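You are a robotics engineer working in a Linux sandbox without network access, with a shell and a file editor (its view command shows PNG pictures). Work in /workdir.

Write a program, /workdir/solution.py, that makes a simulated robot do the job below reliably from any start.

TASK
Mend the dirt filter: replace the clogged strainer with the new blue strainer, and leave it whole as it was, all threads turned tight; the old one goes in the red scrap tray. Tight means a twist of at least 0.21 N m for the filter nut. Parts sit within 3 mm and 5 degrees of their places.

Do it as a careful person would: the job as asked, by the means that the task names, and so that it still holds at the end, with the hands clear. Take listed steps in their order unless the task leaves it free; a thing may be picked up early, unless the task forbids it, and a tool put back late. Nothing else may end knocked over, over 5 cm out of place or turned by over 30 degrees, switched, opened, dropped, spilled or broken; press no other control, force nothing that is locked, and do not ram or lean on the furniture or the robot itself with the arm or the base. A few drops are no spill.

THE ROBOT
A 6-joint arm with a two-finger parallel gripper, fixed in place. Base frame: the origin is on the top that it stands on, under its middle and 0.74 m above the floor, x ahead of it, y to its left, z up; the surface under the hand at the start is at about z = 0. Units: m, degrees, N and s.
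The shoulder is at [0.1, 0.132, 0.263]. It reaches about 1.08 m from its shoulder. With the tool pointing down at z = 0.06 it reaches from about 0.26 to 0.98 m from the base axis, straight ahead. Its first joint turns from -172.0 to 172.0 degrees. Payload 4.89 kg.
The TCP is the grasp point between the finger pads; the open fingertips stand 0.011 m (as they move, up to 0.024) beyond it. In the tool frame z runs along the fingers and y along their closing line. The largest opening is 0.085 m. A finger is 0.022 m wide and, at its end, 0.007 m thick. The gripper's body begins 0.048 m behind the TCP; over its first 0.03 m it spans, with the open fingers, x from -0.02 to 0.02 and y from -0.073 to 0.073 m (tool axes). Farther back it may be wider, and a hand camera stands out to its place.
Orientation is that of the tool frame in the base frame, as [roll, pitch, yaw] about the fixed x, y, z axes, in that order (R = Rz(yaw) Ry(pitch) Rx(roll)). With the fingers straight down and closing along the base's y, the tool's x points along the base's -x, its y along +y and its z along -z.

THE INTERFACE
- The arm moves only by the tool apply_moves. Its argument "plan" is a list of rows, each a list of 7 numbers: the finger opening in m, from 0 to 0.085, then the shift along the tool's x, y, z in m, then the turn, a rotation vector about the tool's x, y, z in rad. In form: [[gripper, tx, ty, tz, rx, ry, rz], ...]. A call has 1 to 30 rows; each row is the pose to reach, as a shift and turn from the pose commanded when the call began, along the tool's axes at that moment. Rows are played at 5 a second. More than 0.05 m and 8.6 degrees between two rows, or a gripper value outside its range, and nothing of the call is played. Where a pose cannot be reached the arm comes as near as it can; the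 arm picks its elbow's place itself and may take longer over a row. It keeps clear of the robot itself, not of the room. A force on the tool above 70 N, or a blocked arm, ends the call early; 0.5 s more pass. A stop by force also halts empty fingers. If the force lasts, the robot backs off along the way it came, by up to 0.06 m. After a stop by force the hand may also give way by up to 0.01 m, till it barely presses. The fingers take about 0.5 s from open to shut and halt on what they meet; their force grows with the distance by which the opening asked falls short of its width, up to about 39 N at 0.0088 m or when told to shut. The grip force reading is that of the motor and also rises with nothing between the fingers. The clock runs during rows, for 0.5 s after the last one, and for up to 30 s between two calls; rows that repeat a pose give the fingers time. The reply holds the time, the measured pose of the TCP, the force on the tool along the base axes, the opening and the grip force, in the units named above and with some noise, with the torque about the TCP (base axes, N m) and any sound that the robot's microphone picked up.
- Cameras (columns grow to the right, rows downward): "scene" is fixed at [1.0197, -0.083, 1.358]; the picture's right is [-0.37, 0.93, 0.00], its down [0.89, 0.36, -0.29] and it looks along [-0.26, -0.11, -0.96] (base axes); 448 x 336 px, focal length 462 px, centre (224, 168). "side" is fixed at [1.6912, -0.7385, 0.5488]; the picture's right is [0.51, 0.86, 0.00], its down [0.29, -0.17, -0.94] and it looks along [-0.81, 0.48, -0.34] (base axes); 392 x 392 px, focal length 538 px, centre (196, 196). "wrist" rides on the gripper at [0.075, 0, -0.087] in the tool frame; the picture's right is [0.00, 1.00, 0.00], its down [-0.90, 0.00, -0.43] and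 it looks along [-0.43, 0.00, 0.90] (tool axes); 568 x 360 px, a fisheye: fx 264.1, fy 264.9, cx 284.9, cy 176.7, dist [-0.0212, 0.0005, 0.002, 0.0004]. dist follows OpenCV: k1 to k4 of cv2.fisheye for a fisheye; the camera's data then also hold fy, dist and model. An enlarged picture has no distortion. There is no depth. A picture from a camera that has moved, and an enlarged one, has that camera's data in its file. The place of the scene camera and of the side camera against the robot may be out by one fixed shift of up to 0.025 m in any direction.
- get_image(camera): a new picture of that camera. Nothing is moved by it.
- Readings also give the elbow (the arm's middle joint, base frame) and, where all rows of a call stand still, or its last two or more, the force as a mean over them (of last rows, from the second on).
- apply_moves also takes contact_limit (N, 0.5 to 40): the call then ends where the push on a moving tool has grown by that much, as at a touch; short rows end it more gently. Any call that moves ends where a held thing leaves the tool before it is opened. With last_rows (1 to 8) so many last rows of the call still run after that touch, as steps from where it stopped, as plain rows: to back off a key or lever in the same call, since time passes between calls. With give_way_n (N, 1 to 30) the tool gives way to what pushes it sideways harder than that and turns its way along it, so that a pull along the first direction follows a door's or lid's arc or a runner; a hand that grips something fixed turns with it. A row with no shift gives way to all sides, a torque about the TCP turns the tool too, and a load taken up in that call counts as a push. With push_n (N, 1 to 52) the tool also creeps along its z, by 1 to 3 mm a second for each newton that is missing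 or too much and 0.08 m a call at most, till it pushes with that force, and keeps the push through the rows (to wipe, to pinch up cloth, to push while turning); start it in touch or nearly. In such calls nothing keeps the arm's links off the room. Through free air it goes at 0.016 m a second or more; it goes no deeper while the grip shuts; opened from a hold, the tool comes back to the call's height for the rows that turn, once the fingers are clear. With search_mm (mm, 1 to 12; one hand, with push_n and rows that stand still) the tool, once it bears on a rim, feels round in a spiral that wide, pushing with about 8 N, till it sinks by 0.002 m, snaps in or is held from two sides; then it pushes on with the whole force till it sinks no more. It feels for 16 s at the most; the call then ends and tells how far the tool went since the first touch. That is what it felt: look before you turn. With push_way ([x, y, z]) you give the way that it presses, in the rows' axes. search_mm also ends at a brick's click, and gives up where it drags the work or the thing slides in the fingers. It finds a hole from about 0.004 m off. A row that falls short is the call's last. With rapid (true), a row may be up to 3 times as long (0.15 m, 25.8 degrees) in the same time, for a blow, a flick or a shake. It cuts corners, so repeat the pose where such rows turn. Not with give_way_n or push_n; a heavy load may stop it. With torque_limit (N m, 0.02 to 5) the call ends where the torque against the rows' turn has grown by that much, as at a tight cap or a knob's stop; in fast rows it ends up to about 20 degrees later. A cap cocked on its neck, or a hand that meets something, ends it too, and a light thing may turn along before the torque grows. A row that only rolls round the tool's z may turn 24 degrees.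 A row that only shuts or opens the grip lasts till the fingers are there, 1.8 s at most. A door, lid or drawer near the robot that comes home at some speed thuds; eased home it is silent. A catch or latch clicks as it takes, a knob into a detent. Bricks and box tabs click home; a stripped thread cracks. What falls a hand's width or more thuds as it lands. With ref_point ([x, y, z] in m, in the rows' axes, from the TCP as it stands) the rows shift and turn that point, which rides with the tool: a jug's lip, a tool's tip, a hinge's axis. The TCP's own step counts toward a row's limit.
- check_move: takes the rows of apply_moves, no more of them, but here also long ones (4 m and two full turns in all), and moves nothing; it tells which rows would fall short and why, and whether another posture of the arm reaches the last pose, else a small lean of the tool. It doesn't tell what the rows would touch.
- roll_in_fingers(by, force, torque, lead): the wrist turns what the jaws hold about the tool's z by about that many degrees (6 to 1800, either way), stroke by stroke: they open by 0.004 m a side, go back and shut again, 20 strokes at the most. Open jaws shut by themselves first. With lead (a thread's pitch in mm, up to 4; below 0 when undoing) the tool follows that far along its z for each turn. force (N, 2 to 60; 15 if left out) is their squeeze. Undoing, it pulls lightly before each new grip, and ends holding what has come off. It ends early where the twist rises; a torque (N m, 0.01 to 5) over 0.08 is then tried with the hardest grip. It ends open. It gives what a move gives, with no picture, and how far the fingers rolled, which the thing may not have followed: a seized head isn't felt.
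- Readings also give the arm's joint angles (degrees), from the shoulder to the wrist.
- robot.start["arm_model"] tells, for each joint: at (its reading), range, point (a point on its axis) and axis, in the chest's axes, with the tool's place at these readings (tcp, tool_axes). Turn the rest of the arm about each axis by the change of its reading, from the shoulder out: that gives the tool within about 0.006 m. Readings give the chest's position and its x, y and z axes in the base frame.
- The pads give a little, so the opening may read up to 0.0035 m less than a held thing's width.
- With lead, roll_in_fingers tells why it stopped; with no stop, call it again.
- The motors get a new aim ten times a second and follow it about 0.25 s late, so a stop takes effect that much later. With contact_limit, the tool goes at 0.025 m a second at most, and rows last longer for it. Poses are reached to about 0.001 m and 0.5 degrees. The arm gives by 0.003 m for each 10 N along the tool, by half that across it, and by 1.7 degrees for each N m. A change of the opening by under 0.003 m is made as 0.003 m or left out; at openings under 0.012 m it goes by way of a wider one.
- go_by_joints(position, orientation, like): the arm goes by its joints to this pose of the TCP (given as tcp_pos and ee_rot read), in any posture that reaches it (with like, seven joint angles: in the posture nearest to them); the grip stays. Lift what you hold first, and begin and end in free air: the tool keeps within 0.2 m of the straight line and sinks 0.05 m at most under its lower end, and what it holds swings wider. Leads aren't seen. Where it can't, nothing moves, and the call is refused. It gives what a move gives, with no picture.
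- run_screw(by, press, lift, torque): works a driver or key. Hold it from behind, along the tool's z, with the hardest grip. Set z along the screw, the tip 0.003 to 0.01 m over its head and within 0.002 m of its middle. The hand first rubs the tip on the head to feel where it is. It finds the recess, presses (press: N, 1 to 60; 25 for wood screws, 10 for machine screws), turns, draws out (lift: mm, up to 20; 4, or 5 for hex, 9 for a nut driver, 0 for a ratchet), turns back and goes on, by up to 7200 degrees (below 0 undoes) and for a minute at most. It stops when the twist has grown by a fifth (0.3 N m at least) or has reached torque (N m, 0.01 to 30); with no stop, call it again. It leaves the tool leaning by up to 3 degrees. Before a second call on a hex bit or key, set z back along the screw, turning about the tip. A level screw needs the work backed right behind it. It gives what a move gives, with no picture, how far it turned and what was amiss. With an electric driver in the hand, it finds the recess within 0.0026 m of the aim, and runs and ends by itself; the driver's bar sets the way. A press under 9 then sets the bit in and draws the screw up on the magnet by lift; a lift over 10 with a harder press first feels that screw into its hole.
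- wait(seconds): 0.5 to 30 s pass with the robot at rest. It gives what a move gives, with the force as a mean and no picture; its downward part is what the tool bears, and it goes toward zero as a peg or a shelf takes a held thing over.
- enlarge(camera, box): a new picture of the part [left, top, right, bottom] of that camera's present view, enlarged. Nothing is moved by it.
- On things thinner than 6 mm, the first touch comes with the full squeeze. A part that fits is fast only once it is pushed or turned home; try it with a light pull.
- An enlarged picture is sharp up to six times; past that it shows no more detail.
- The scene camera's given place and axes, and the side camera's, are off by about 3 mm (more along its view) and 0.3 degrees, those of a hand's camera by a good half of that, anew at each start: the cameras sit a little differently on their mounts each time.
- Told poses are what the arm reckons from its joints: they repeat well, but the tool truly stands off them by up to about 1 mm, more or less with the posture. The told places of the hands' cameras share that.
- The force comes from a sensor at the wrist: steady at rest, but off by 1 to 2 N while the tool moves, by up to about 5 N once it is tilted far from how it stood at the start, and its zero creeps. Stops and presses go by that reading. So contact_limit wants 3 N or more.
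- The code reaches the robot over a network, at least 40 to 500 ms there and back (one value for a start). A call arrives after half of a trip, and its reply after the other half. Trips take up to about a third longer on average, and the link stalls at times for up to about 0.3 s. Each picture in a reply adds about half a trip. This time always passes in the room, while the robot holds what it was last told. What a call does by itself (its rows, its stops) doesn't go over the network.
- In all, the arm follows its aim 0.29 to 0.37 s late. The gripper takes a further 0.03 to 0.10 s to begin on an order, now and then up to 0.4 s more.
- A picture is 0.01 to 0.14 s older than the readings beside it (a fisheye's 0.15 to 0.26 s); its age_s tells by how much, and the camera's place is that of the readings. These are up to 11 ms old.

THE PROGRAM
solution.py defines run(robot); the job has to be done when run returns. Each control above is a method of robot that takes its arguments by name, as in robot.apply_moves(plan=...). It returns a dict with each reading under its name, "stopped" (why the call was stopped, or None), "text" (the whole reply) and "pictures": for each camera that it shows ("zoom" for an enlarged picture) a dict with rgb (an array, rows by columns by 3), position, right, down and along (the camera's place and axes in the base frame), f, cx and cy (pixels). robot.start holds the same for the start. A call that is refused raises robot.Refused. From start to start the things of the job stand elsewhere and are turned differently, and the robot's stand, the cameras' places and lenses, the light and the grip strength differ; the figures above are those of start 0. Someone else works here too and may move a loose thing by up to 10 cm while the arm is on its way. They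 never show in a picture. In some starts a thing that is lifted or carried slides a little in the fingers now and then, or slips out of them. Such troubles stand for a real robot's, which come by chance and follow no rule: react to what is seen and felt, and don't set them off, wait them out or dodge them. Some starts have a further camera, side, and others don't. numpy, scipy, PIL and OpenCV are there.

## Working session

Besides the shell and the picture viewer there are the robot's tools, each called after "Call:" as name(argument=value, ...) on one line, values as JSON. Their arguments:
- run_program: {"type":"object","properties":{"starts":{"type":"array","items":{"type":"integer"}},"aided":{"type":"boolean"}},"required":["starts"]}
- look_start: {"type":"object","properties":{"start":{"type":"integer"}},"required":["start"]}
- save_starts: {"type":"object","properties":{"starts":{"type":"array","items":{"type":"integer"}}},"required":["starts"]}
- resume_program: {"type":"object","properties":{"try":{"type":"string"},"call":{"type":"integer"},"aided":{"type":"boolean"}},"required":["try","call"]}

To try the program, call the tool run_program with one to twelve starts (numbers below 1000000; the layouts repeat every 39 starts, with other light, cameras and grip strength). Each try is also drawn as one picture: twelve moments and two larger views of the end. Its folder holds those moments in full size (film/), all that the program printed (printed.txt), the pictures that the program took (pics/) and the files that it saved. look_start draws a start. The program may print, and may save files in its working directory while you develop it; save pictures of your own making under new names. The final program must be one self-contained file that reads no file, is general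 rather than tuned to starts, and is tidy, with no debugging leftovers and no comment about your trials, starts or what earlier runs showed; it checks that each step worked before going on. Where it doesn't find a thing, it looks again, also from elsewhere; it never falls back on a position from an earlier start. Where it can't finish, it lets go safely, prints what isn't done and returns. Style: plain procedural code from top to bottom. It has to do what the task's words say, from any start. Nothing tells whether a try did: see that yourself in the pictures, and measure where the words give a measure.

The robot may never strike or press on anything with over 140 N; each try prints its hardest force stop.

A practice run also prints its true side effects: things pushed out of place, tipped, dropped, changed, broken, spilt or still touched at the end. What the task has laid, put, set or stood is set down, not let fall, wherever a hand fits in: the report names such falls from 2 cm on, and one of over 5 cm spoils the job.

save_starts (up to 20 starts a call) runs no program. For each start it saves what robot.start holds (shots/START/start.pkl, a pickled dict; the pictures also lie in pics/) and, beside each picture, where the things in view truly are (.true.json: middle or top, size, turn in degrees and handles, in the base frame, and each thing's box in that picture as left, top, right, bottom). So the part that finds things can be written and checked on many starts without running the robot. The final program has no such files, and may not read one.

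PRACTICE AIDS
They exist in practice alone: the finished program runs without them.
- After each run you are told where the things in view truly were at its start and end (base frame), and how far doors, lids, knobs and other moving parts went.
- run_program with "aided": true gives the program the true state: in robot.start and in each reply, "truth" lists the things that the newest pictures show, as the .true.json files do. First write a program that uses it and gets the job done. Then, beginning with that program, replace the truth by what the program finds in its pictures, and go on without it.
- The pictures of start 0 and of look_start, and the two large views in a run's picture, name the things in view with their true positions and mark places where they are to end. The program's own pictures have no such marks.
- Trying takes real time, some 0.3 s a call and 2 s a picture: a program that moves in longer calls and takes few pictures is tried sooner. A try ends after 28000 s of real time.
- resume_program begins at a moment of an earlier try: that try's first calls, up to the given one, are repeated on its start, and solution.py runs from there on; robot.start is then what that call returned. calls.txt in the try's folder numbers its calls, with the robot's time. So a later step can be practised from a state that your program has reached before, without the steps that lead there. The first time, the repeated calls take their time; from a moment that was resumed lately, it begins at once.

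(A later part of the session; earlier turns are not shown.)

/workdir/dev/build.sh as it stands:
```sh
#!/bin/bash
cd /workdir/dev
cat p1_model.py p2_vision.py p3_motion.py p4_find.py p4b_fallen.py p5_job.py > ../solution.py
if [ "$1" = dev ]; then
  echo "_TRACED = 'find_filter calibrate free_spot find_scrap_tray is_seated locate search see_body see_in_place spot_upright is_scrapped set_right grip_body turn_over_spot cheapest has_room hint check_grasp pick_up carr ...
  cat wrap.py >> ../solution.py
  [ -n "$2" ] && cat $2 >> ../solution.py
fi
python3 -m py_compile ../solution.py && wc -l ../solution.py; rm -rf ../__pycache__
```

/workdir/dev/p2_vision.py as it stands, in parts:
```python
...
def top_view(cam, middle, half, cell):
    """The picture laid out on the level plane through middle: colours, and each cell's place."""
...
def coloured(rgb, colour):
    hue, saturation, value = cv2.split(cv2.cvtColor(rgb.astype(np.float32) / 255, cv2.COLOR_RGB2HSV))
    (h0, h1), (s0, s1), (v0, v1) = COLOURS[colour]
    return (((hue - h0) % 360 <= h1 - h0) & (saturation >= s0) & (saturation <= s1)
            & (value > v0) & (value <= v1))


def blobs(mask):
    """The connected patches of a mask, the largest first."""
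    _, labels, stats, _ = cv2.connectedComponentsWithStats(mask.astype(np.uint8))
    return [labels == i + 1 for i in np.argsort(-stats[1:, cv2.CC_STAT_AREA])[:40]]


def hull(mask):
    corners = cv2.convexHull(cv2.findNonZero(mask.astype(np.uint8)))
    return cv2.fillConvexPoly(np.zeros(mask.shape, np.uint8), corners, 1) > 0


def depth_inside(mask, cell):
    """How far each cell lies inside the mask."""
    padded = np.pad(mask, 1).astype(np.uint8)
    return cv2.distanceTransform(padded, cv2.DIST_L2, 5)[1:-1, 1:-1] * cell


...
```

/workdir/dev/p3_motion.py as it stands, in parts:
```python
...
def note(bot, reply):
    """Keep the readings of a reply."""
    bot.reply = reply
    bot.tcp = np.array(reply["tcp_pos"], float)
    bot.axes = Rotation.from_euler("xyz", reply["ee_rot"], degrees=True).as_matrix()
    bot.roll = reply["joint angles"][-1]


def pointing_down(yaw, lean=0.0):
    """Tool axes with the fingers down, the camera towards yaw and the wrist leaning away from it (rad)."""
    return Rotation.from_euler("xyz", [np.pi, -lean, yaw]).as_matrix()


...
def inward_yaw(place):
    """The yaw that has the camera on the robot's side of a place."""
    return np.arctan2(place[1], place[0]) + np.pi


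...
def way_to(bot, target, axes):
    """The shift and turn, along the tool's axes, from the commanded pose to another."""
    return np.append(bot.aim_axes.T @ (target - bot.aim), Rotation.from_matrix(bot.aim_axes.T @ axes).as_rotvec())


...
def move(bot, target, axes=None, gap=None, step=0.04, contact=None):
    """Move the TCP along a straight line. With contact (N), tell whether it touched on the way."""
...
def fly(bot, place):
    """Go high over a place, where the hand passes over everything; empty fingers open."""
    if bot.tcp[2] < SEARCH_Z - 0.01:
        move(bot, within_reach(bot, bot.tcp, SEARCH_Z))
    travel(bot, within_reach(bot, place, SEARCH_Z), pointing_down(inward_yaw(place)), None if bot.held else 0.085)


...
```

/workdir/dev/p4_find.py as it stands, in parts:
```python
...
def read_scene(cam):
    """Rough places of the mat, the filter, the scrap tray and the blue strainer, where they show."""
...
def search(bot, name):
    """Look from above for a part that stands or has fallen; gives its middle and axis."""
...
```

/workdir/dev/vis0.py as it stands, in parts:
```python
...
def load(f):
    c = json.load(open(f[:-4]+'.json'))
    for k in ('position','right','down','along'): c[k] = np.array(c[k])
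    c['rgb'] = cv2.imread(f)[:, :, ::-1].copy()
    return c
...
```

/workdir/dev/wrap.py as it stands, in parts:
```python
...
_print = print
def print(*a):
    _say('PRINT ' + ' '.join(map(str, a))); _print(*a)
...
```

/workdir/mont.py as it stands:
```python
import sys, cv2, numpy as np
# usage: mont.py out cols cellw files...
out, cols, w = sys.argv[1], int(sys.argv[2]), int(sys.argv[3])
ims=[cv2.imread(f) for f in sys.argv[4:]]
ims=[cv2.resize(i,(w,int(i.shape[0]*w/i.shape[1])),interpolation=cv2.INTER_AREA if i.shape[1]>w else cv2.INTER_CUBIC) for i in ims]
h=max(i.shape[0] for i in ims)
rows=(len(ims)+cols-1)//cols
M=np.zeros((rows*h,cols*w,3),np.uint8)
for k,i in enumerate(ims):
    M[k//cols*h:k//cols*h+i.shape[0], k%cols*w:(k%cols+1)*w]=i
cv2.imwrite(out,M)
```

View /workdir/runs/027_start26/film.png

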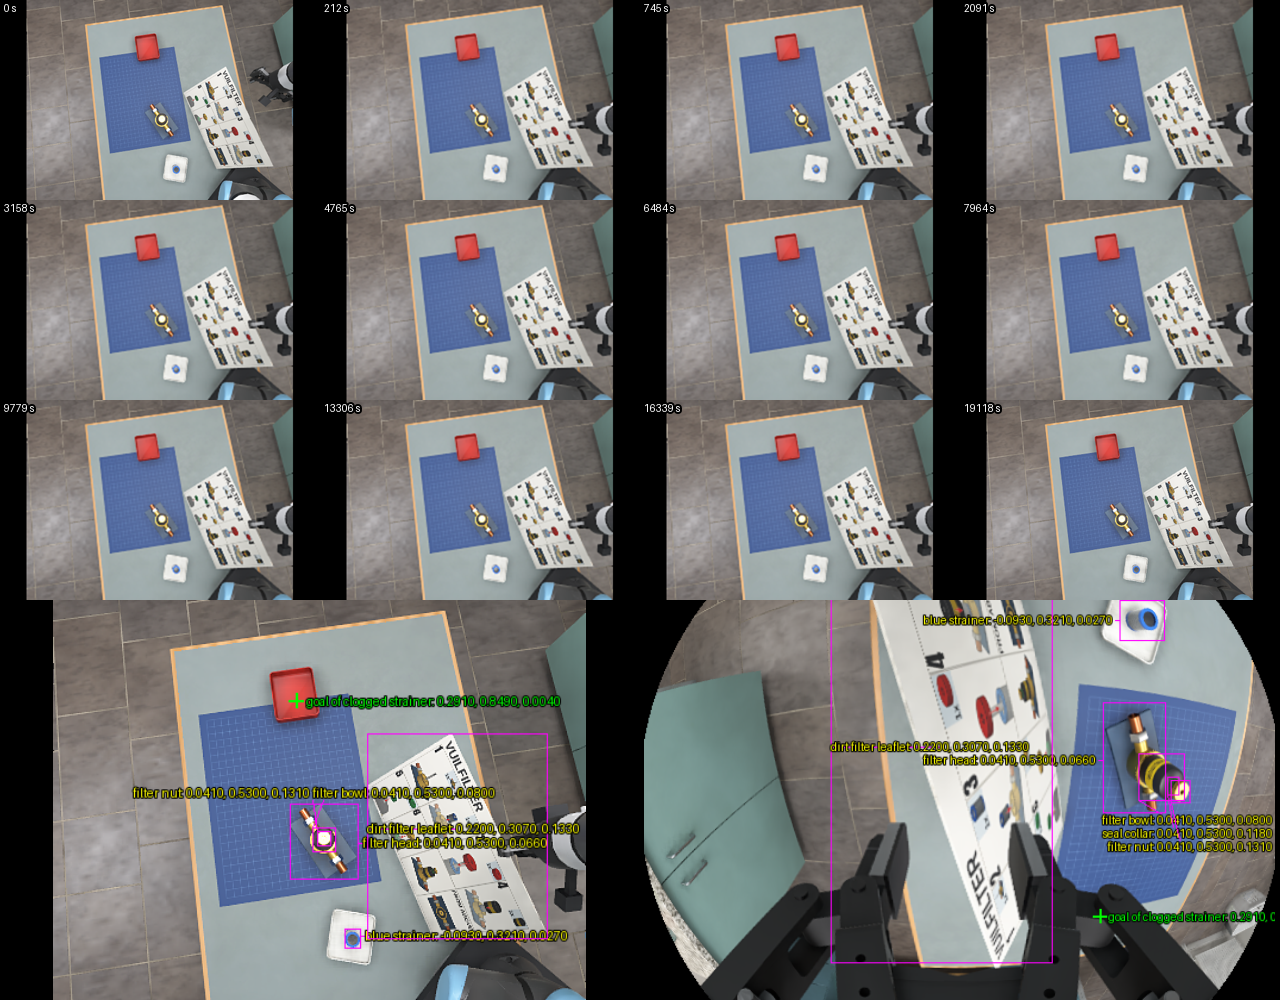

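```bash
cd /workdir && sed -n 40,62p runs/027_start26/calls.txt | tr '\n' ';'; P=runs/027_start26/pics; for f in $P/0*.json; do python3 -c "
import json,sys; d=json.load(open('$f')); print('$f'[-14:], [round(x,3) for x in d['position']], [round(x,2) for x in d['along']])"; done; python3 mont.py /tmp/m.png 5 300 $P/004_scene.png $P/009_zoom.png $P/018_zoom.png $P/045_wrist.png $P/050_zoom.png
```

```text
40 36.1 s get_image;41 37.7 s apply_moves;42 38.6 s apply_moves;43 39.7 s wait;44 39.8 s enlarge;45 41.5 s apply_moves;46 42.4 s apply_moves;47 43.3 s apply_moves;48 44.2 s apply_moves;49 45.1 s apply_moves;50 46.0 s apply_moves;51 46.9 s apply_moves;52 47.8 s apply_moves;53 48.8 s apply_moves;54 49.7 s apply_moves;55 50.6 s apply_moves;56 51.5 s apply_moves;57 52.4 s apply_moves;58 53.3 s apply_moves;59 54.2 s apply_moves;60 55.2 s apply_moves;61 56.1 s apply_moves;62 57.0 s apply_moves;000_scene.json [0.01, 0.509, 1.033] [0.12, 0.11, -0.99]
/000_side.json [-1.192, -0.231, 0.517] [0.83, 0.51, -0.23]
000_wrist.json [0.283, 0.319, 0.418] [0.43, -0.0, -0.9]
004_scene.json [0.01, 0.509, 1.033] [0.12, 0.11, -0.99]
007_wrist.json [0.186, 0.212, 0.447] [0.31, 0.3, -0.9]
/009_zoom.json [0.186, 0.212, 0.447] [0.31, 0.3, -0.9]
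/014_zoom.json [0.186, 0.212, 0.446] [0.31, 0.3, -0.9]
/018_zoom.json [0.186, 0.212, 0.446] [0.31, 0.3, -0.9]
/022_zoom.json [0.296, 0.216, 0.446] [-0.34, 0.27, -0.9]
/025_zoom.json [0.182, 0.309, 0.447] [0.33, -0.28, -0.9]
/029_zoom.json [0.285, 0.319, 0.446] [-0.27, -0.34, -0.9]
034_wrist.json [0.189, 0.208, 0.447] [0.29, 0.32, -0.9]
037_wrist.json [0.189, 0.208, 0.447] [0.29, 0.32, -0.9]
041_wrist.json [0.189, 0.208, 0.447] [0.29, 0.32, -0.9]
045_wrist.json [0.189, 0.208, 0.447] [0.29, 0.32, -0.9]
/050_zoom.json [0.189, 0.208, 0.447] [0.29, 0.32, -0.9]
```

View /tmp/m.png

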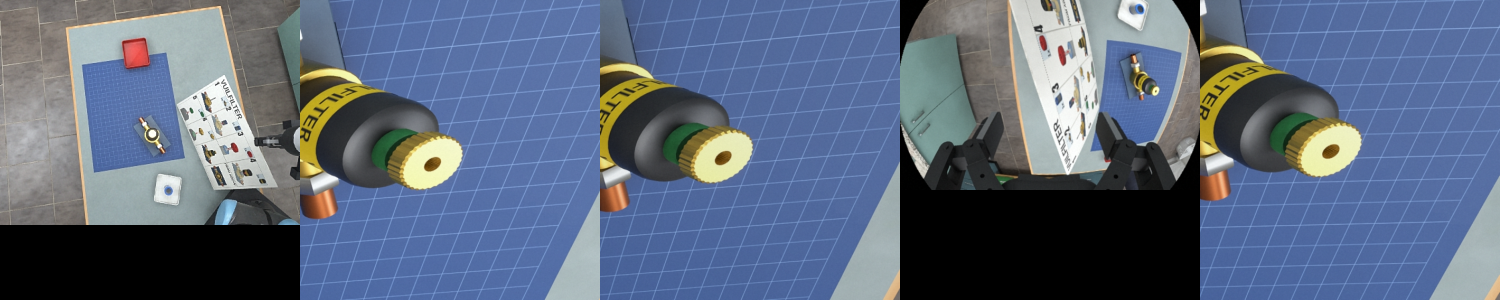

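```bash
cd /workdir/dev && cat > x_probe.py <<'EOF'
def _run(robot):
    bot = SimpleNamespace(robot=robot, gap=0.085, held=None, places={})
    note(bot, robot.wait(seconds=0.5))
    bot.aim, bot.aim_axes = bot.tcp, bot.axes
    _print(bot.tcp, bot.reply['joint angles'], bot.reply['elbow'], bot.reply['chest position'])
    def check(target):
        _print(target, robot.check_move(plan=[[0.085, *map(float, way_to(bot, np.array(target), bot.axes))]])['text'])
    for d in ([-0.02,0.03,0],[0.03,0.03,0],[0.03,-0.03,0],[0,0,0.03],[0,0,-0.03],[-0.2,0.27,0]): check(bot.tcp+d)
    way = way_to(bot, np.array([0.06,0.6,0.36]), pointing_down(inward_yaw([0.06,0.6])))
    r = robot.apply_moves(plan=[[0.085,*map(float,way*k/10)] for k in range(1,11)])
    _print(r['stopped'], r['text'])
EOF
./build.sh dev x_probe.py; grep -h -o "\[['\"][^]]*short[^]]*\]" ../runs/0{16,19,22,23,24,26}*/log.txt | cut -c1-200 | sort | uniq -c | sort -rn | head -5; grep -c "short" ../runs/0{22,23,24,26}*/log.txt | grep -v ":0" | tr '\n' ' '
```

```text
1403 ../solution.py
      5 ["out of reach, approached as far as the arm can: row 4 (row 4: the arm would meet the robot's body; short by 0.009 m and 0.0 degrees)"]
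      3 ["out of reach, approached as far as the arm can: row 14 (row 14: the arm would meet the robot's body; short by 0.019 m and 1.0 degrees)"]
      2 ["out of reach, approached as far as the arm can: row 13 (row 13: the arm would meet the robot's body; short by 0.036 m and 1.0 degrees)"]
      2 ["out of reach, approached as far as the arm can: row 1 (row 1: the arm would meet the robot's body; short by 0.025 m and 0.0 degrees)"]
      1 ["out of reach, approached as far as the arm can: row 15 (row 15: the arm would meet the robot's body; short by 0.034 m and 1.0 degrees)"]
../runs/022_start85/log.txt:4 ../runs/022_start87/log.txt:7 ../runs/022_start90/log.txt:7 ../runs/022_start93/log.txt:7 ../runs/022_start94/log.txt:1 ../runs/023_start120/log.txt:7 ../runs/023_start121/log.txt:12 ../runs/023_start122/log.txt:7 ../runs/023_start124/log.txt:19 ../runs/023_start126/log.txt:7 ../runs/023_start85/log.txt:4 ../runs/023_start87/log.txt:7 ../runs/024_start129/log.txt:7 ../runs/024_start132/log.txt:7 ../runs/024_start135/log.txt:6 ../runs/024_start156/log.txt:2 ../runs/026_start159/log.txt:7 ../runs/026_start160/log.txt:12 ../runs/026_start161/log.txt:7 ../runs/026_start163/log.txt:4 ../runs/026_start165/log.txt:7 ../runs/026_start167/log.txt:4 ../runs/026_start168/log.txt:7 
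```

Call:
resume_program(try="027_start26", call=4, aided=true)

```text
start 26: the program ran to its end; ended at 6 s after 8 calls; force stops 0; side effects: none; picture: runs/028_start26/film.png
truly, at the start (base frame, m): filter head middle [0.041, 0.53, 0.066], turned -105.0 degrees; blue strainer middle [-0.093, 0.321, 0.027], turned -148.0 degrees; filter bowl middle [0.041, 0.53, 0.08], turned -105.0 degrees; seal collar middle [0.041, 0.53, 0.118], turned -105.0 degrees; filter nut middle [0.041, 0.53, 0.131], turned -105.0 degrees; scrap top [0.291, 0.849, 0.004], turned -130.0 degrees; dirt filter leaflet middle [0.22, 0.307, 0.133], turned -117.0 degrees
truly, at the end (base frame, m): filter head middle [0.041, 0.53, 0.066], turned -105.0 degrees; blue strainer middle [-0.093, 0.321, 0.027], turned -148.0 degrees; filter bowl middle [0.041, 0.53, 0.08], turned -105.0 degrees; seal collar middle [0.041, 0.53, 0.118], turned -105.0 degrees; filter nut middle [0.041, 0.53, 0.131], turned -105.0 degrees; scrap top [0.291, 0.849, 0.004], turned -130.0 degrees; dirt filter leaflet middle [0.22, 0.307, 0.133], turned -117.0 degrees
[0.2484 0.2334 0.3595] [24.4, -31.5, 0.0, 124.9, 93.1, 89.9, -17.1] [-0.145, -0.085, 0.6251] [0.0001, -0.0, 0.2628]
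[0.2284 0.2634 0.3595] would fall short: row 1 (row 1: the arm would meet the robot's body; short by 0.009 m and 0.0 degrees; no clear posture reaches the last pose from here; it does with the tool turned by [-10.0, 11.0, 0.0] degrees about the base axes)
[0.2784 0.2634 0.3595] every row is in reach
[0.2784 0.2034 0.3595] every row is in reach
[0.2484 0.2334 0.3895] every row is in reach
[0.2484 0.2334 0.3295] every row is in reach
[0.0484 0.5034 0.3595] would fall short: row 1 (row 1: the arm would meet the robot's body; short by 0.309 m and 0.0 degrees; another posture of the arm reaches the last pose)
None time: 6.4
tcp_pos: [0.235, 0.2587, 0.3596]
ee_rot: [-179.9, 0.2, -135.4]
contact_force: [0.1, -0.7, 0.4]
torque: [0.1, 0.0, 0.01]
finger_gap: 0.0852
finger_force: 0.1
joint angles: [30.5, -29.5, 0.0, 124.1, 94.7, 90.0, -14.1]
elbow: [-0.124, -0.0999, 0.633]
out of reach, approached as far as the arm can: row 1 (row 1: the arm would meet the robot's body; short by 0.013 m and 1.0 degrees)
joints allow a turn about the tool's z of: [190.0, -160.0]
chest position: [0.0001, -0.0, 0.2628]
chest axes: [[1.0, 0.0, 0.0], [0.0, 1.0, 0.0], [0.0, 0.0, 1.0]]
```

View /workdir/runs/027_start20/film.png

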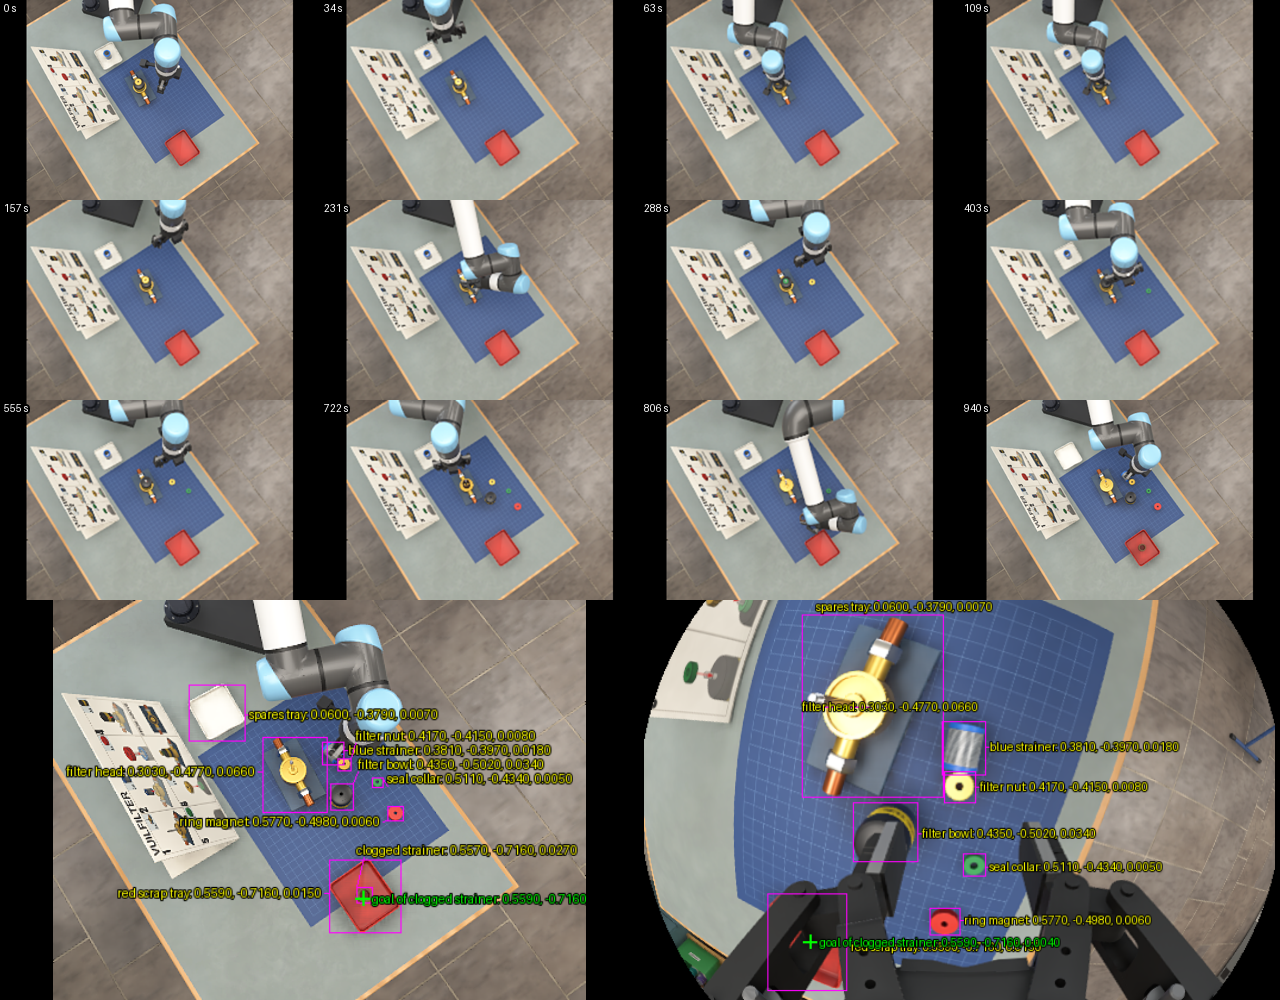

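```bash
cd /workdir && python3 - <<'EOF'
import glob,re
for d in sorted(glob.glob('runs/01[69]_*')+glob.glob('runs/02[2346]_*')):
    L=open(d+'/log.txt').read().split('\n'); ctx=''
    for l in L:
        if l.startswith('> '): ctx=l[2:40]
        if 'out of reach, appr' in l:
            print(d[5:],ctx,re.search(r'p=\[[^]]*\]',l).group(0),re.search(r'\(row.*?: (.*?) and',l).group(1)[-32:])
EOF
python3 - <<'EOF'
import json,glob
o=[]
for f in sorted(glob.glob('/workdir/runs/027_start20/pics/*wrist.json')):
    d=json.load(open(f)); o.append(f[-14:-11]+str([round(x,2) for x in d['position']]).replace(' ',''))
print(' '.join(o))
EOF
```

```text
016_start4 hint ['blue strainer'] p=[0.0776, -0.4102, 0.3613] e robot's body; short by 0.024 m
016_start7 hint ['blue strainer'] p=[-0.0032, 0.4094, 0.3602] e robot's body; short by 0.012 m
016_start7 see_in_place ['blue strainer'] p=[-0.0394, 0.4119, 0.3595] e robot's body; short by 0.009 m
016_start7 see_in_place ['blue strainer'] p=[-0.0407, 0.4083, 0.3474] e robot's body; short by 0.025 m
019_start15 hint ['blue strainer'] p=[0.0483, -0.4384, 0.3578] e robot's body; short by 0.004 m
019_start51 hint ['blue strainer'] p=[0.0884, -0.3495, 0.3613] e robot's body; short by 0.034 m
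019_start82 hint ['blue strainer'] p=[0.0804, -0.4069, 0.3598] e robot's body; short by 0.019 m
022_start85 hint ['blue strainer'] p=[0.0042, 0.4079, 0.3597] e robot's body; short by 0.036 m
022_start85 see_in_place ['blue strainer'] p=[-0.0387, 0.4122, 0.3602] e robot's body; short by 0.009 m
022_start85 see_in_place ['blue strainer'] p=[-0.0399, 0.4101, 0.3531] he robot's body; short by 0.03 m
022_start90 hint ['blue strainer'] p=[0.0895, -0.3606, 0.3604] e robot's body; short by 0.004 m
022_start93 hint ['blue strainer'] p=[0.0322, -0.4466, 0.3612] e robot's body; short by 0.027 m
023_start121 hint ['blue strainer'] p=[0.0812, -0.4036, 0.3618] e robot's body; short by 0.019 m
023_start124 hint ['blue strainer'] p=[-0.0091, 0.4098, 0.3601] e robot's body; short by 0.036 m
023_start124 see_in_place ['blue strainer'] p=[-0.0402, 0.4122, 0.3605] e robot's body; short by 0.009 m
023_start124 see_in_place ['blue strainer'] p=[-0.041, 0.4093, 0.348] e robot's body; short by 0.025 m
023_start85 hint ['blue strainer'] p=[0.0033, 0.4081, 0.3615] e robot's body; short by 0.034 m
023_start85 see_in_place ['blue strainer'] p=[-0.039, 0.4119, 0.3606] e robot's body; short by 0.009 m
023_start85 see_in_place ['blue strainer'] p=[-0.0403, 0.4086, 0.3493] e robot's body; short by 0.026 m
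024_start129 hint ['blue strainer'] p=[0.0911, -0.3733, 0.3594] e robot's body; short by 0.008 m
024_start132 hint ['blue strainer'] p=[0.061, -0.4283, 0.3601] e robot's body; short by 0.019 m
026_start160 hint ['blue strainer'] p=[0.0759, -0.4135, 0.3594] e robot's body; short by 0.005 m
026_start163 hint ['blue strainer'] p=[0.0071, 0.4079, 0.3609] e robot's body; short by 0.023 m
026_start163 see_in_place ['blue strainer'] p=[-0.0395, 0.4119, 0.3605] e robot's body; short by 0.009 m
026_start163 see_in_place ['blue strainer'] p=[-0.04, 0.4095, 0.3502] e robot's body; short by 0.028 m
026_start168 hint ['blue strainer'] p=[0.0874, -0.343, 0.3622] e robot's body; short by 0.028 m
000[0.33,-0.49,0.43] 005[0.24,-0.45,0.45] 033[0.33,-0.6,0.45] 036[0.35,-0.37,0.45] 040[0.18,-0.32,0.45] 045[0.26,-0.47,0.39] 102[0.35,-0.37,0.45] 137[0.18,-0.32,0.45] 140[0.34,-0.6,0.45] 161[0.26,-0.47,0.39] 194[0.26,-0.47,0.39] 202[0.18,-0.32,0.45] 209[0.35,-0.37,0.45] 212[0.34,-0.6,0.45] 226[0.26,-0.47,0.39] 260[0.26,-0.47,0.39] 268[0.18,-0.32,0.45] 291[0.35,-0.37,0.45] 294[0.34,-0.6,0.45] 333[0.18,-0.32,0.45] 347[0.26,-0.47,0.39] 360[0.35,-0.37,0.45] 383[0.18,-0.32,0.45] 386[0.34,-0.6,0.45] 409[0.26,-0.47,0.39] 440[0.35,-0.37,0.45] 459[0.26,-0.47,0.39] 467[0.18,-0.32,0.45] 484[0.26,-0.47,0.39] 518[0.49,-0.62,0.45] 527[0.18,-0.32,0.45] 542[0.35,-0.37,0.45] 556[0.26,-0.47,0.39] 593[0.52,-0.65,0.28] 605[0.52,-0.65,0.3] 609[0.08,-0.32,0.45]
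```

```bash
cd /workdir && sed -n 44,100p runs/027_start20/calls.txt | sed 's/apply_moves/m/; s/ s / /' | tr '\n' ';'
cd dev && cat > x_probe.py <<'EOF'
def _run(robot):
    r=robot.start
    _print({k:r.get(k) for k in ('time','tcp_pos','contact_force','mean force','torque','finger_gap','finger_force','stopped')}, r['joint angles'][-1], [l for l in r['text'].split('\n') if 'sound' in l or 'left' in l])
    _print([(t['name'],t.get('centre'),t.get('tilt')) for t in robot.get_image(camera='wrist')['truth'] if t['name'] in ('filter head','filter nut')])
EOF
./build.sh dev x_probe.py
```

```text
44 46.8 m;45 49.1 m;46 53.4 m;47 54.7 m;48 58.2 m;49 62.5 m;50 63.8 m;51 67.3 m;52 71.7 m;53 73.0 m;54 76.5 m;55 77.4 m;56 81.7 m;57 83.0 m;58 86.5 m;59 90.8 m;60 92.2 m;61 95.7 m;62 100.0 m;63 101.3 m;64 104.8 m;65 109.1 m;66 110.4 m;67 111.3 m;68 112.5 m;69 113.6 m;70 115.5 m;71 116.4 m;72 117.5 wait;73 117.6 enlarge;74 118.6 m;75 120.3 m;76 121.7 m;77 122.6 m;78 124.1 m;79 125.2 m;80 126.7 m;81 127.8 m;82 128.9 wait;83 129.0 get_image;84 130.7 m;85 131.8 wait;86 131.9 enlarge;87 134.6 m;88 135.7 wait;89 135.8 enlarge;90 140.5 m;91 141.6 wait;92 141.7 enlarge;93 147.2 m;94 148.2 wait;95 148.4 enlarge;96 151.1 m;97 152.2 wait;98 152.3 enlarge;99 157.1 m;100 158.2 wait;1396 ../solution.py
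```

Call:
resume_program(try="027_start20", call=65, aided=true)

```text
start 20: the program ran to its end; ended at 109 s after 1 calls; force stops 0; side effects: df nut is still touched; picture: runs/029_start20/film.png
truly, at the start (base frame, m): filter head middle [0.272, -0.493, 0.066], turned 135.0 degrees; blue strainer middle [0.06, -0.379, 0.027], turned 138.0 degrees; filter bowl middle [0.272, -0.493, 0.08], turned 135.0 degrees; seal collar middle [0.272, -0.493, 0.118], turned 135.0 degrees; filter nut middle [0.272, -0.493, 0.131], turned 135.0 degrees; scrap top [0.559, -0.716, 0.004], turned 142.0 degrees; red scrap tray middle [0.559, -0.716, 0.015], turned 142.0 degrees
truly, at the end (base frame, m): filter head middle [0.272, -0.493, 0.066], turned 135.0 degrees; blue strainer middle [0.06, -0.379, 0.027], turned 138.0 degrees; filter bowl middle [0.272, -0.493, 0.08], turned 135.0 degrees; seal collar middle [0.272, -0.493, 0.119], turned 135.0 degrees; filter nut middle [0.273, -0.493, 0.14], turned -168.0 degrees; scrap top [0.559, -0.716, 0.004], turned 142.0 degrees; spares tray middle [0.06, -0.379, 0.007], turned 138.0 degrees; dirt filter leaflet middle [0.002, -0.607, 0.133], turned 139.0 degrees; red scrap tray middle [0.559, -0.716, 0.015], turned 142.0 degrees
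{'time': 109.1, 'tcp_pos': [0.2728, -0.4926, 0.1584], 'contact_force': [-0.2, 1.7, -0.8], 'mean force': [-0.29, 1.74, -0.9], 'torque': [-0.2, 0.01, 0.0], 'finger_gap': 0.0295, 'finger_force': 19.1, 'stopped': None} -160.0 []
[('filter head', [0.272, -0.493, 0.066], 0), ('filter nut', [0.273, -0.493, 0.14], 0)]
```

Call:
resume_program(try="027_start20", call=68, aided=true)

```text
start 20: the program ran to its end; ended at 112 s after 1 calls; force stops 0; side effects: df nut is still touched; picture: runs/030_start20/film.png
truly, at the start (base frame, m): filter head middle [0.272, -0.493, 0.066], turned 135.0 degrees; blue strainer middle [0.06, -0.379, 0.027], turned 138.0 degrees; filter bowl middle [0.272, -0.493, 0.08], turned 135.0 degrees; seal collar middle [0.272, -0.493, 0.118], turned 135.0 degrees; filter nut middle [0.272, -0.493, 0.131], turned 135.0 degrees; scrap top [0.559, -0.716, 0.004], turned 142.0 degrees; red scrap tray middle [0.559, -0.716, 0.015], turned 142.0 degrees
truly, at the end (base frame, m): filter head middle [0.272, -0.493, 0.066], turned 135.0 degrees; blue strainer middle [0.06, -0.379, 0.027], turned 138.0 degrees; filter bowl middle [0.272, -0.493, 0.08], turned 135.0 degrees; seal collar middle [0.272, -0.493, 0.119], turned 135.0 degrees; filter nut middle [0.273, -0.493, 0.161], turned -168.0 degrees; scrap top [0.559, -0.716, 0.004], turned 142.0 degrees; spares tray middle [0.06, -0.379, 0.007], turned 138.0 degrees; dirt filter leaflet middle [0.002, -0.607, 0.133], turned 139.0 degrees; red scrap tray middle [0.559, -0.716, 0.015], turned 142.0 degrees
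{'time': 112.2, 'tcp_pos': [0.2729, -0.4925, 0.1791], 'contact_force': [0.1, 0.9, -1.5], 'mean force': None, 'torque': [-0.13, 0.02, -0.01], 'finger_gap': 0.0295, 'finger_force': 18.8, 'stopped': None} -160.0 []
[('filter head', [0.272, -0.493, 0.066], 0), ('filter nut', [0.273, -0.493, 0.161], 0)]
```

Call:
resume_program(try="027_start20", call=78, aided=true)

```text
start 20: the program ran to its end; ended at 124 s after 1 calls; force stops 0; side effects: df nut is still touched; picture: runs/031_start20/film.png
truly, at the start (base frame, m): filter head middle [0.272, -0.493, 0.066], turned 135.0 degrees; blue strainer middle [0.06, -0.379, 0.027], turned 138.0 degrees; filter bowl middle [0.272, -0.493, 0.08], turned 135.0 degrees; seal collar middle [0.272, -0.493, 0.118], turned 135.0 degrees; filter nut middle [0.272, -0.493, 0.131], turned 135.0 degrees; scrap top [0.559, -0.716, 0.004], turned 142.0 degrees; red scrap tray middle [0.559, -0.716, 0.015], turned 142.0 degrees
truly, at the end (base frame, m): filter head middle [0.273, -0.492, 0.066], turned 135.0 degrees; blue strainer middle [0.06, -0.379, 0.027], turned 138.0 degrees; filter bowl middle [0.272, -0.492, 0.08], turned 135.0 degrees; seal collar middle [0.272, -0.492, 0.119], turned 135.0 degrees; filter nut middle [0.411, -0.412, 0.161], turned 52.0 degrees; scrap top [0.559, -0.716, 0.004], turned 142.0 degrees; red scrap tray middle [0.559, -0.716, 0.015], turned 142.0 degrees; spares tray middle [0.06, -0.379, 0.007], turned 138.0 degrees
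{'time': 124.2, 'tcp_pos': [0.4105, -0.4117, 0.1795], 'contact_force': [-0.5, 0.6, -0.8], 'mean force': None, 'torque': [-0.09, -0.08, 0.0], 'finger_gap': 0.0295, 'finger_force': 19.4, 'stopped': None} -3.3 []
[('filter head', [0.273, -0.492, 0.066], 0), ('filter nut', [0.411, -0.412, 0.161], 0)]
```

```bash
cd /workdir && python3 - <<'EOF'
import json,glob
o=[];fs=[]
for f in sorted(glob.glob('/workdir/runs/027_start20/pics/*.json')):
    n=int(f.split('/')[-1][:3])
    if 45<n<195:
        d=json.load(open(f)); o.append(f.split('/')[-1][:5]+str([round(x,3) for x in d['position']]).replace(' ',''))
print(' '.join(o))
EOF
sed -n 100,165p runs/027_start20/calls.txt | sed 's/apply_moves/m/; s/ s / /' | grep -v wait | tr '\n' ';'
P=runs/027_start20/pics; python3 mont.py /tmp/m.png 6 250 $(ls $P/*.png | awk -F/ '{n=substr($NF,1,3)+0; if(n>45&&n<122)print}')
```

```text
049_z[0.237,-0.428,0.262] 090_z[0.238,-0.429,0.263] 102_w[0.353,-0.367,0.446] 105_z[0.318,-0.477,0.447] 109_z[0.208,-0.553,0.447] 112_z[0.43,-0.404,0.446] 116_z[0.205,-0.357,0.447] 119_z[0.096,-0.424,0.448] 123_z[0.319,-0.296,0.447] 126_z[0.275,-0.396,0.447] 130_z[0.169,-0.472,0.447] 133_z[0.383,-0.323,0.446] 137_w[0.179,-0.325,0.448] 140_w[0.336,-0.602,0.447] 143_z[0.458,-0.646,0.447] 147_z[0.414,-0.672,0.447] 150_z[0.238,-0.427,0.446] 153_z[0.125,-0.494,0.447] 157_z[0.353,-0.367,0.446] 161_w[0.261,-0.472,0.387] 189_z[0.381,-0.351,0.192] 194_w[0.262,-0.472,0.388]
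101 158.3 enlarge;102 163.2 m;104 164.5 enlarge;105 167.2 m;107 168.5 enlarge;108 174.0 m;110 175.2 enlarge;111 180.5 m;113 181.7 get_image;114 185.0 m;116 186.2 get_image;117 188.0 m;119 189.2 enlarge;120 191.5 m;122 192.8 enlarge;123 196.3 m;125 197.5 enlarge;126 200.1 m;128 201.3 enlarge;129 206.4 m;131 207.7 enlarge;132 213.0 m;133 215.0 m;135 216.2 get_image;136 217.4 m;137 218.5 m;138 218.7 check_move;139 220.1 m;140 222.2 m;141 223.7 m;142 227.0 m;143 228.1 m;144 230.6 m;145 231.5 m;146 233.6 m;147 235.2 m;148 237.1 m;149 238.4 m;150 238.5 check_move;151 241.0 m;152 243.7 m;153 244.8 m;154 246.7 m;155 246.8 check_move;156 249.0 m;157 250.5 m;158 252.0 m;160 253.2 enlarge;161 254.7 m;162 256.6 m;164 257.8 get_image;165 258.9 m;
```

View /tmp/m.png

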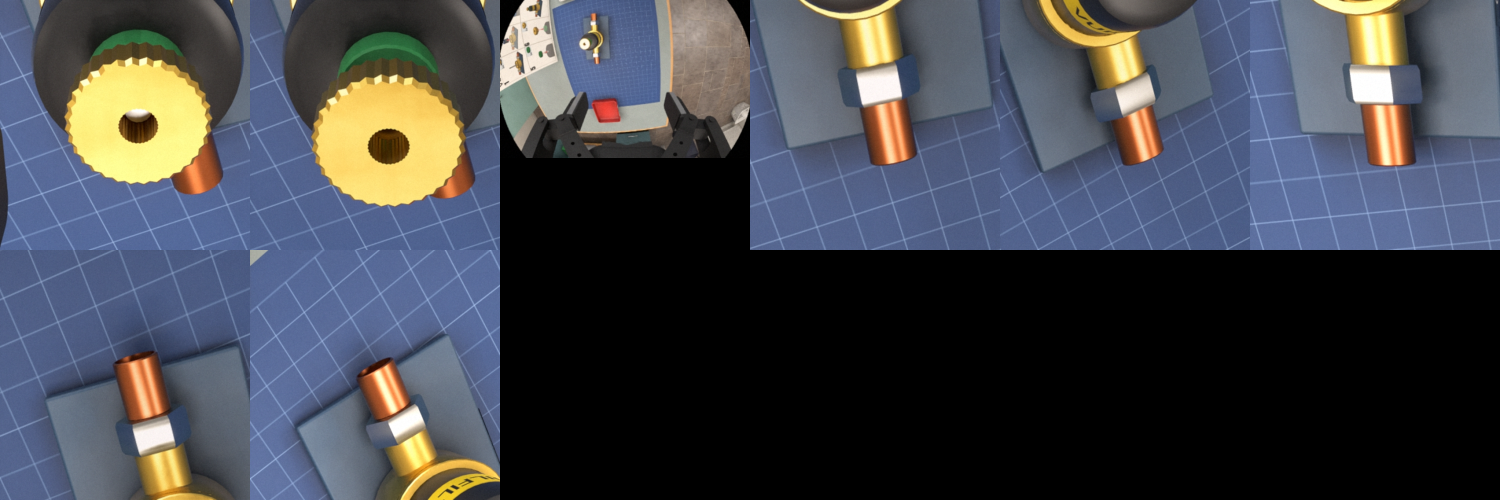

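```bash
cd /workdir
n=$(grep -n "see_in_place \['blue" runs/026_start163/log.txt | head -1 | cut -d: -f1); sed -n "$((n-1)),$((n+16))p" runs/026_start163/log.txt | sed 's/ F=\[[^]]*\]//; s/ Tz=.*ff=[^ ]*//' | cut -c1-170; python3 - <<'EOF'
import pickle,glob,numpy as np
exec(''.join(open('/workdir/dev/'+f).read() for f in 'p1_model.py p2_vision.py p3_motion.py p4_find.py'.split()))
import json
c=json.load(open('/workdir/runs/027_start26/pics/000_scene.json')); c={k:np.array(v) if isinstance(v,list) else v for k,v in c.items()}; c['rgb']=np.ascontiguousarray(cv2.imread('/workdir/runs/027_start26/pics/000_scene.png')[...,::-1])
rgb,pl=top_view(c,np.zeros(3),1.15,0.004); mat=hull(blobs(cv2.medianBlur(coloured(rgb,"mat").astype(np.uint8),5))[0])
print((coloured(rgb,"yellow")&(depth_inside(mat,0.004)>0.02)).sum()*0.004**2, read_scene(c))
EOF
```

```text
< search namespace(middle=array([-0.064 ,  0.3338,  0.0261]), axis=array([0., 0., 1.])) 
> see_in_place ['blue strainer']
  #175 check would fall short: row 1, 2 (row 1: the arm would meet the robot's body; short by 0.196 m and 7.0 degrees; another posture of the arm reaches the last pose)
  #176 t=289.9 n=4 p=[0.0014, 0.5435, 0.3606] r=[-179.6, -0.1, -89.9] j7=-7.9 
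  #177 check every row is in reach
  #178 t=291.8 n=3 p=[0.0015, 0.5436, 0.3605] r=[180.0, -0.3, -30.1] j7=-67.8 
  #179 t=293.6 n=6 p=[-0.0395, 0.4119, 0.3605] r=[-179.6, -0.2, -23.4] j7=-71.3 ["out of reach, approached as far as the arm can: row 4 (row 4: the arm would meet the rob
  #180 t=294.8 n=7 p=[-0.04, 0.4095, 0.3502] r=[-179.7, -0.2, -23.4] j7=-71.3 ["out of reach, approached as far as the arm can: row 1 (row 1: the arm would meet the robot
  #182 enlarge {'camera': 'wrist', 'box': [307, 74, 367, 134]} 
    ring (array([-0.0646,  0.3339,  0.0489]), array([-0., -0.]), 1.0)
< see_in_place [-0.0646  0.3339  0.0029] 
< locate [-0.0646  0.3339  0.0029] 
> pick_up ['blue strainer', array([-0.0646,  0.3339,  0.0029])]
  #183 t=299.4 n=8 p=[-0.0653, 0.3318, 0.0796] r=[-179.9, -0.3, -22.9] j7=-68.4 
  #184 t=301.6 n=6 p=[-0.0652, 0.3327, 0.0512] r=[-179.9, -0.3, -22.9] j7=-68.4 
  #185 t=303.7 n=1 p=[-0.0651, 0.3328, 0.0513] r=[-179.9, -0.3, -22.9] j7=-68.4 
> put_on_stud ['blue strainer']
> present_to_stud ['blue strainer']
0.000368 {'mat': array([0.09168835, 0.6980222 , 0.        ]), 'scrap tray': array([0.31705422, 0.86864296, 0.015     ]), 'blue strainer': array([-0.07398931,  0.3329235 ,  0.045     ])}
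```

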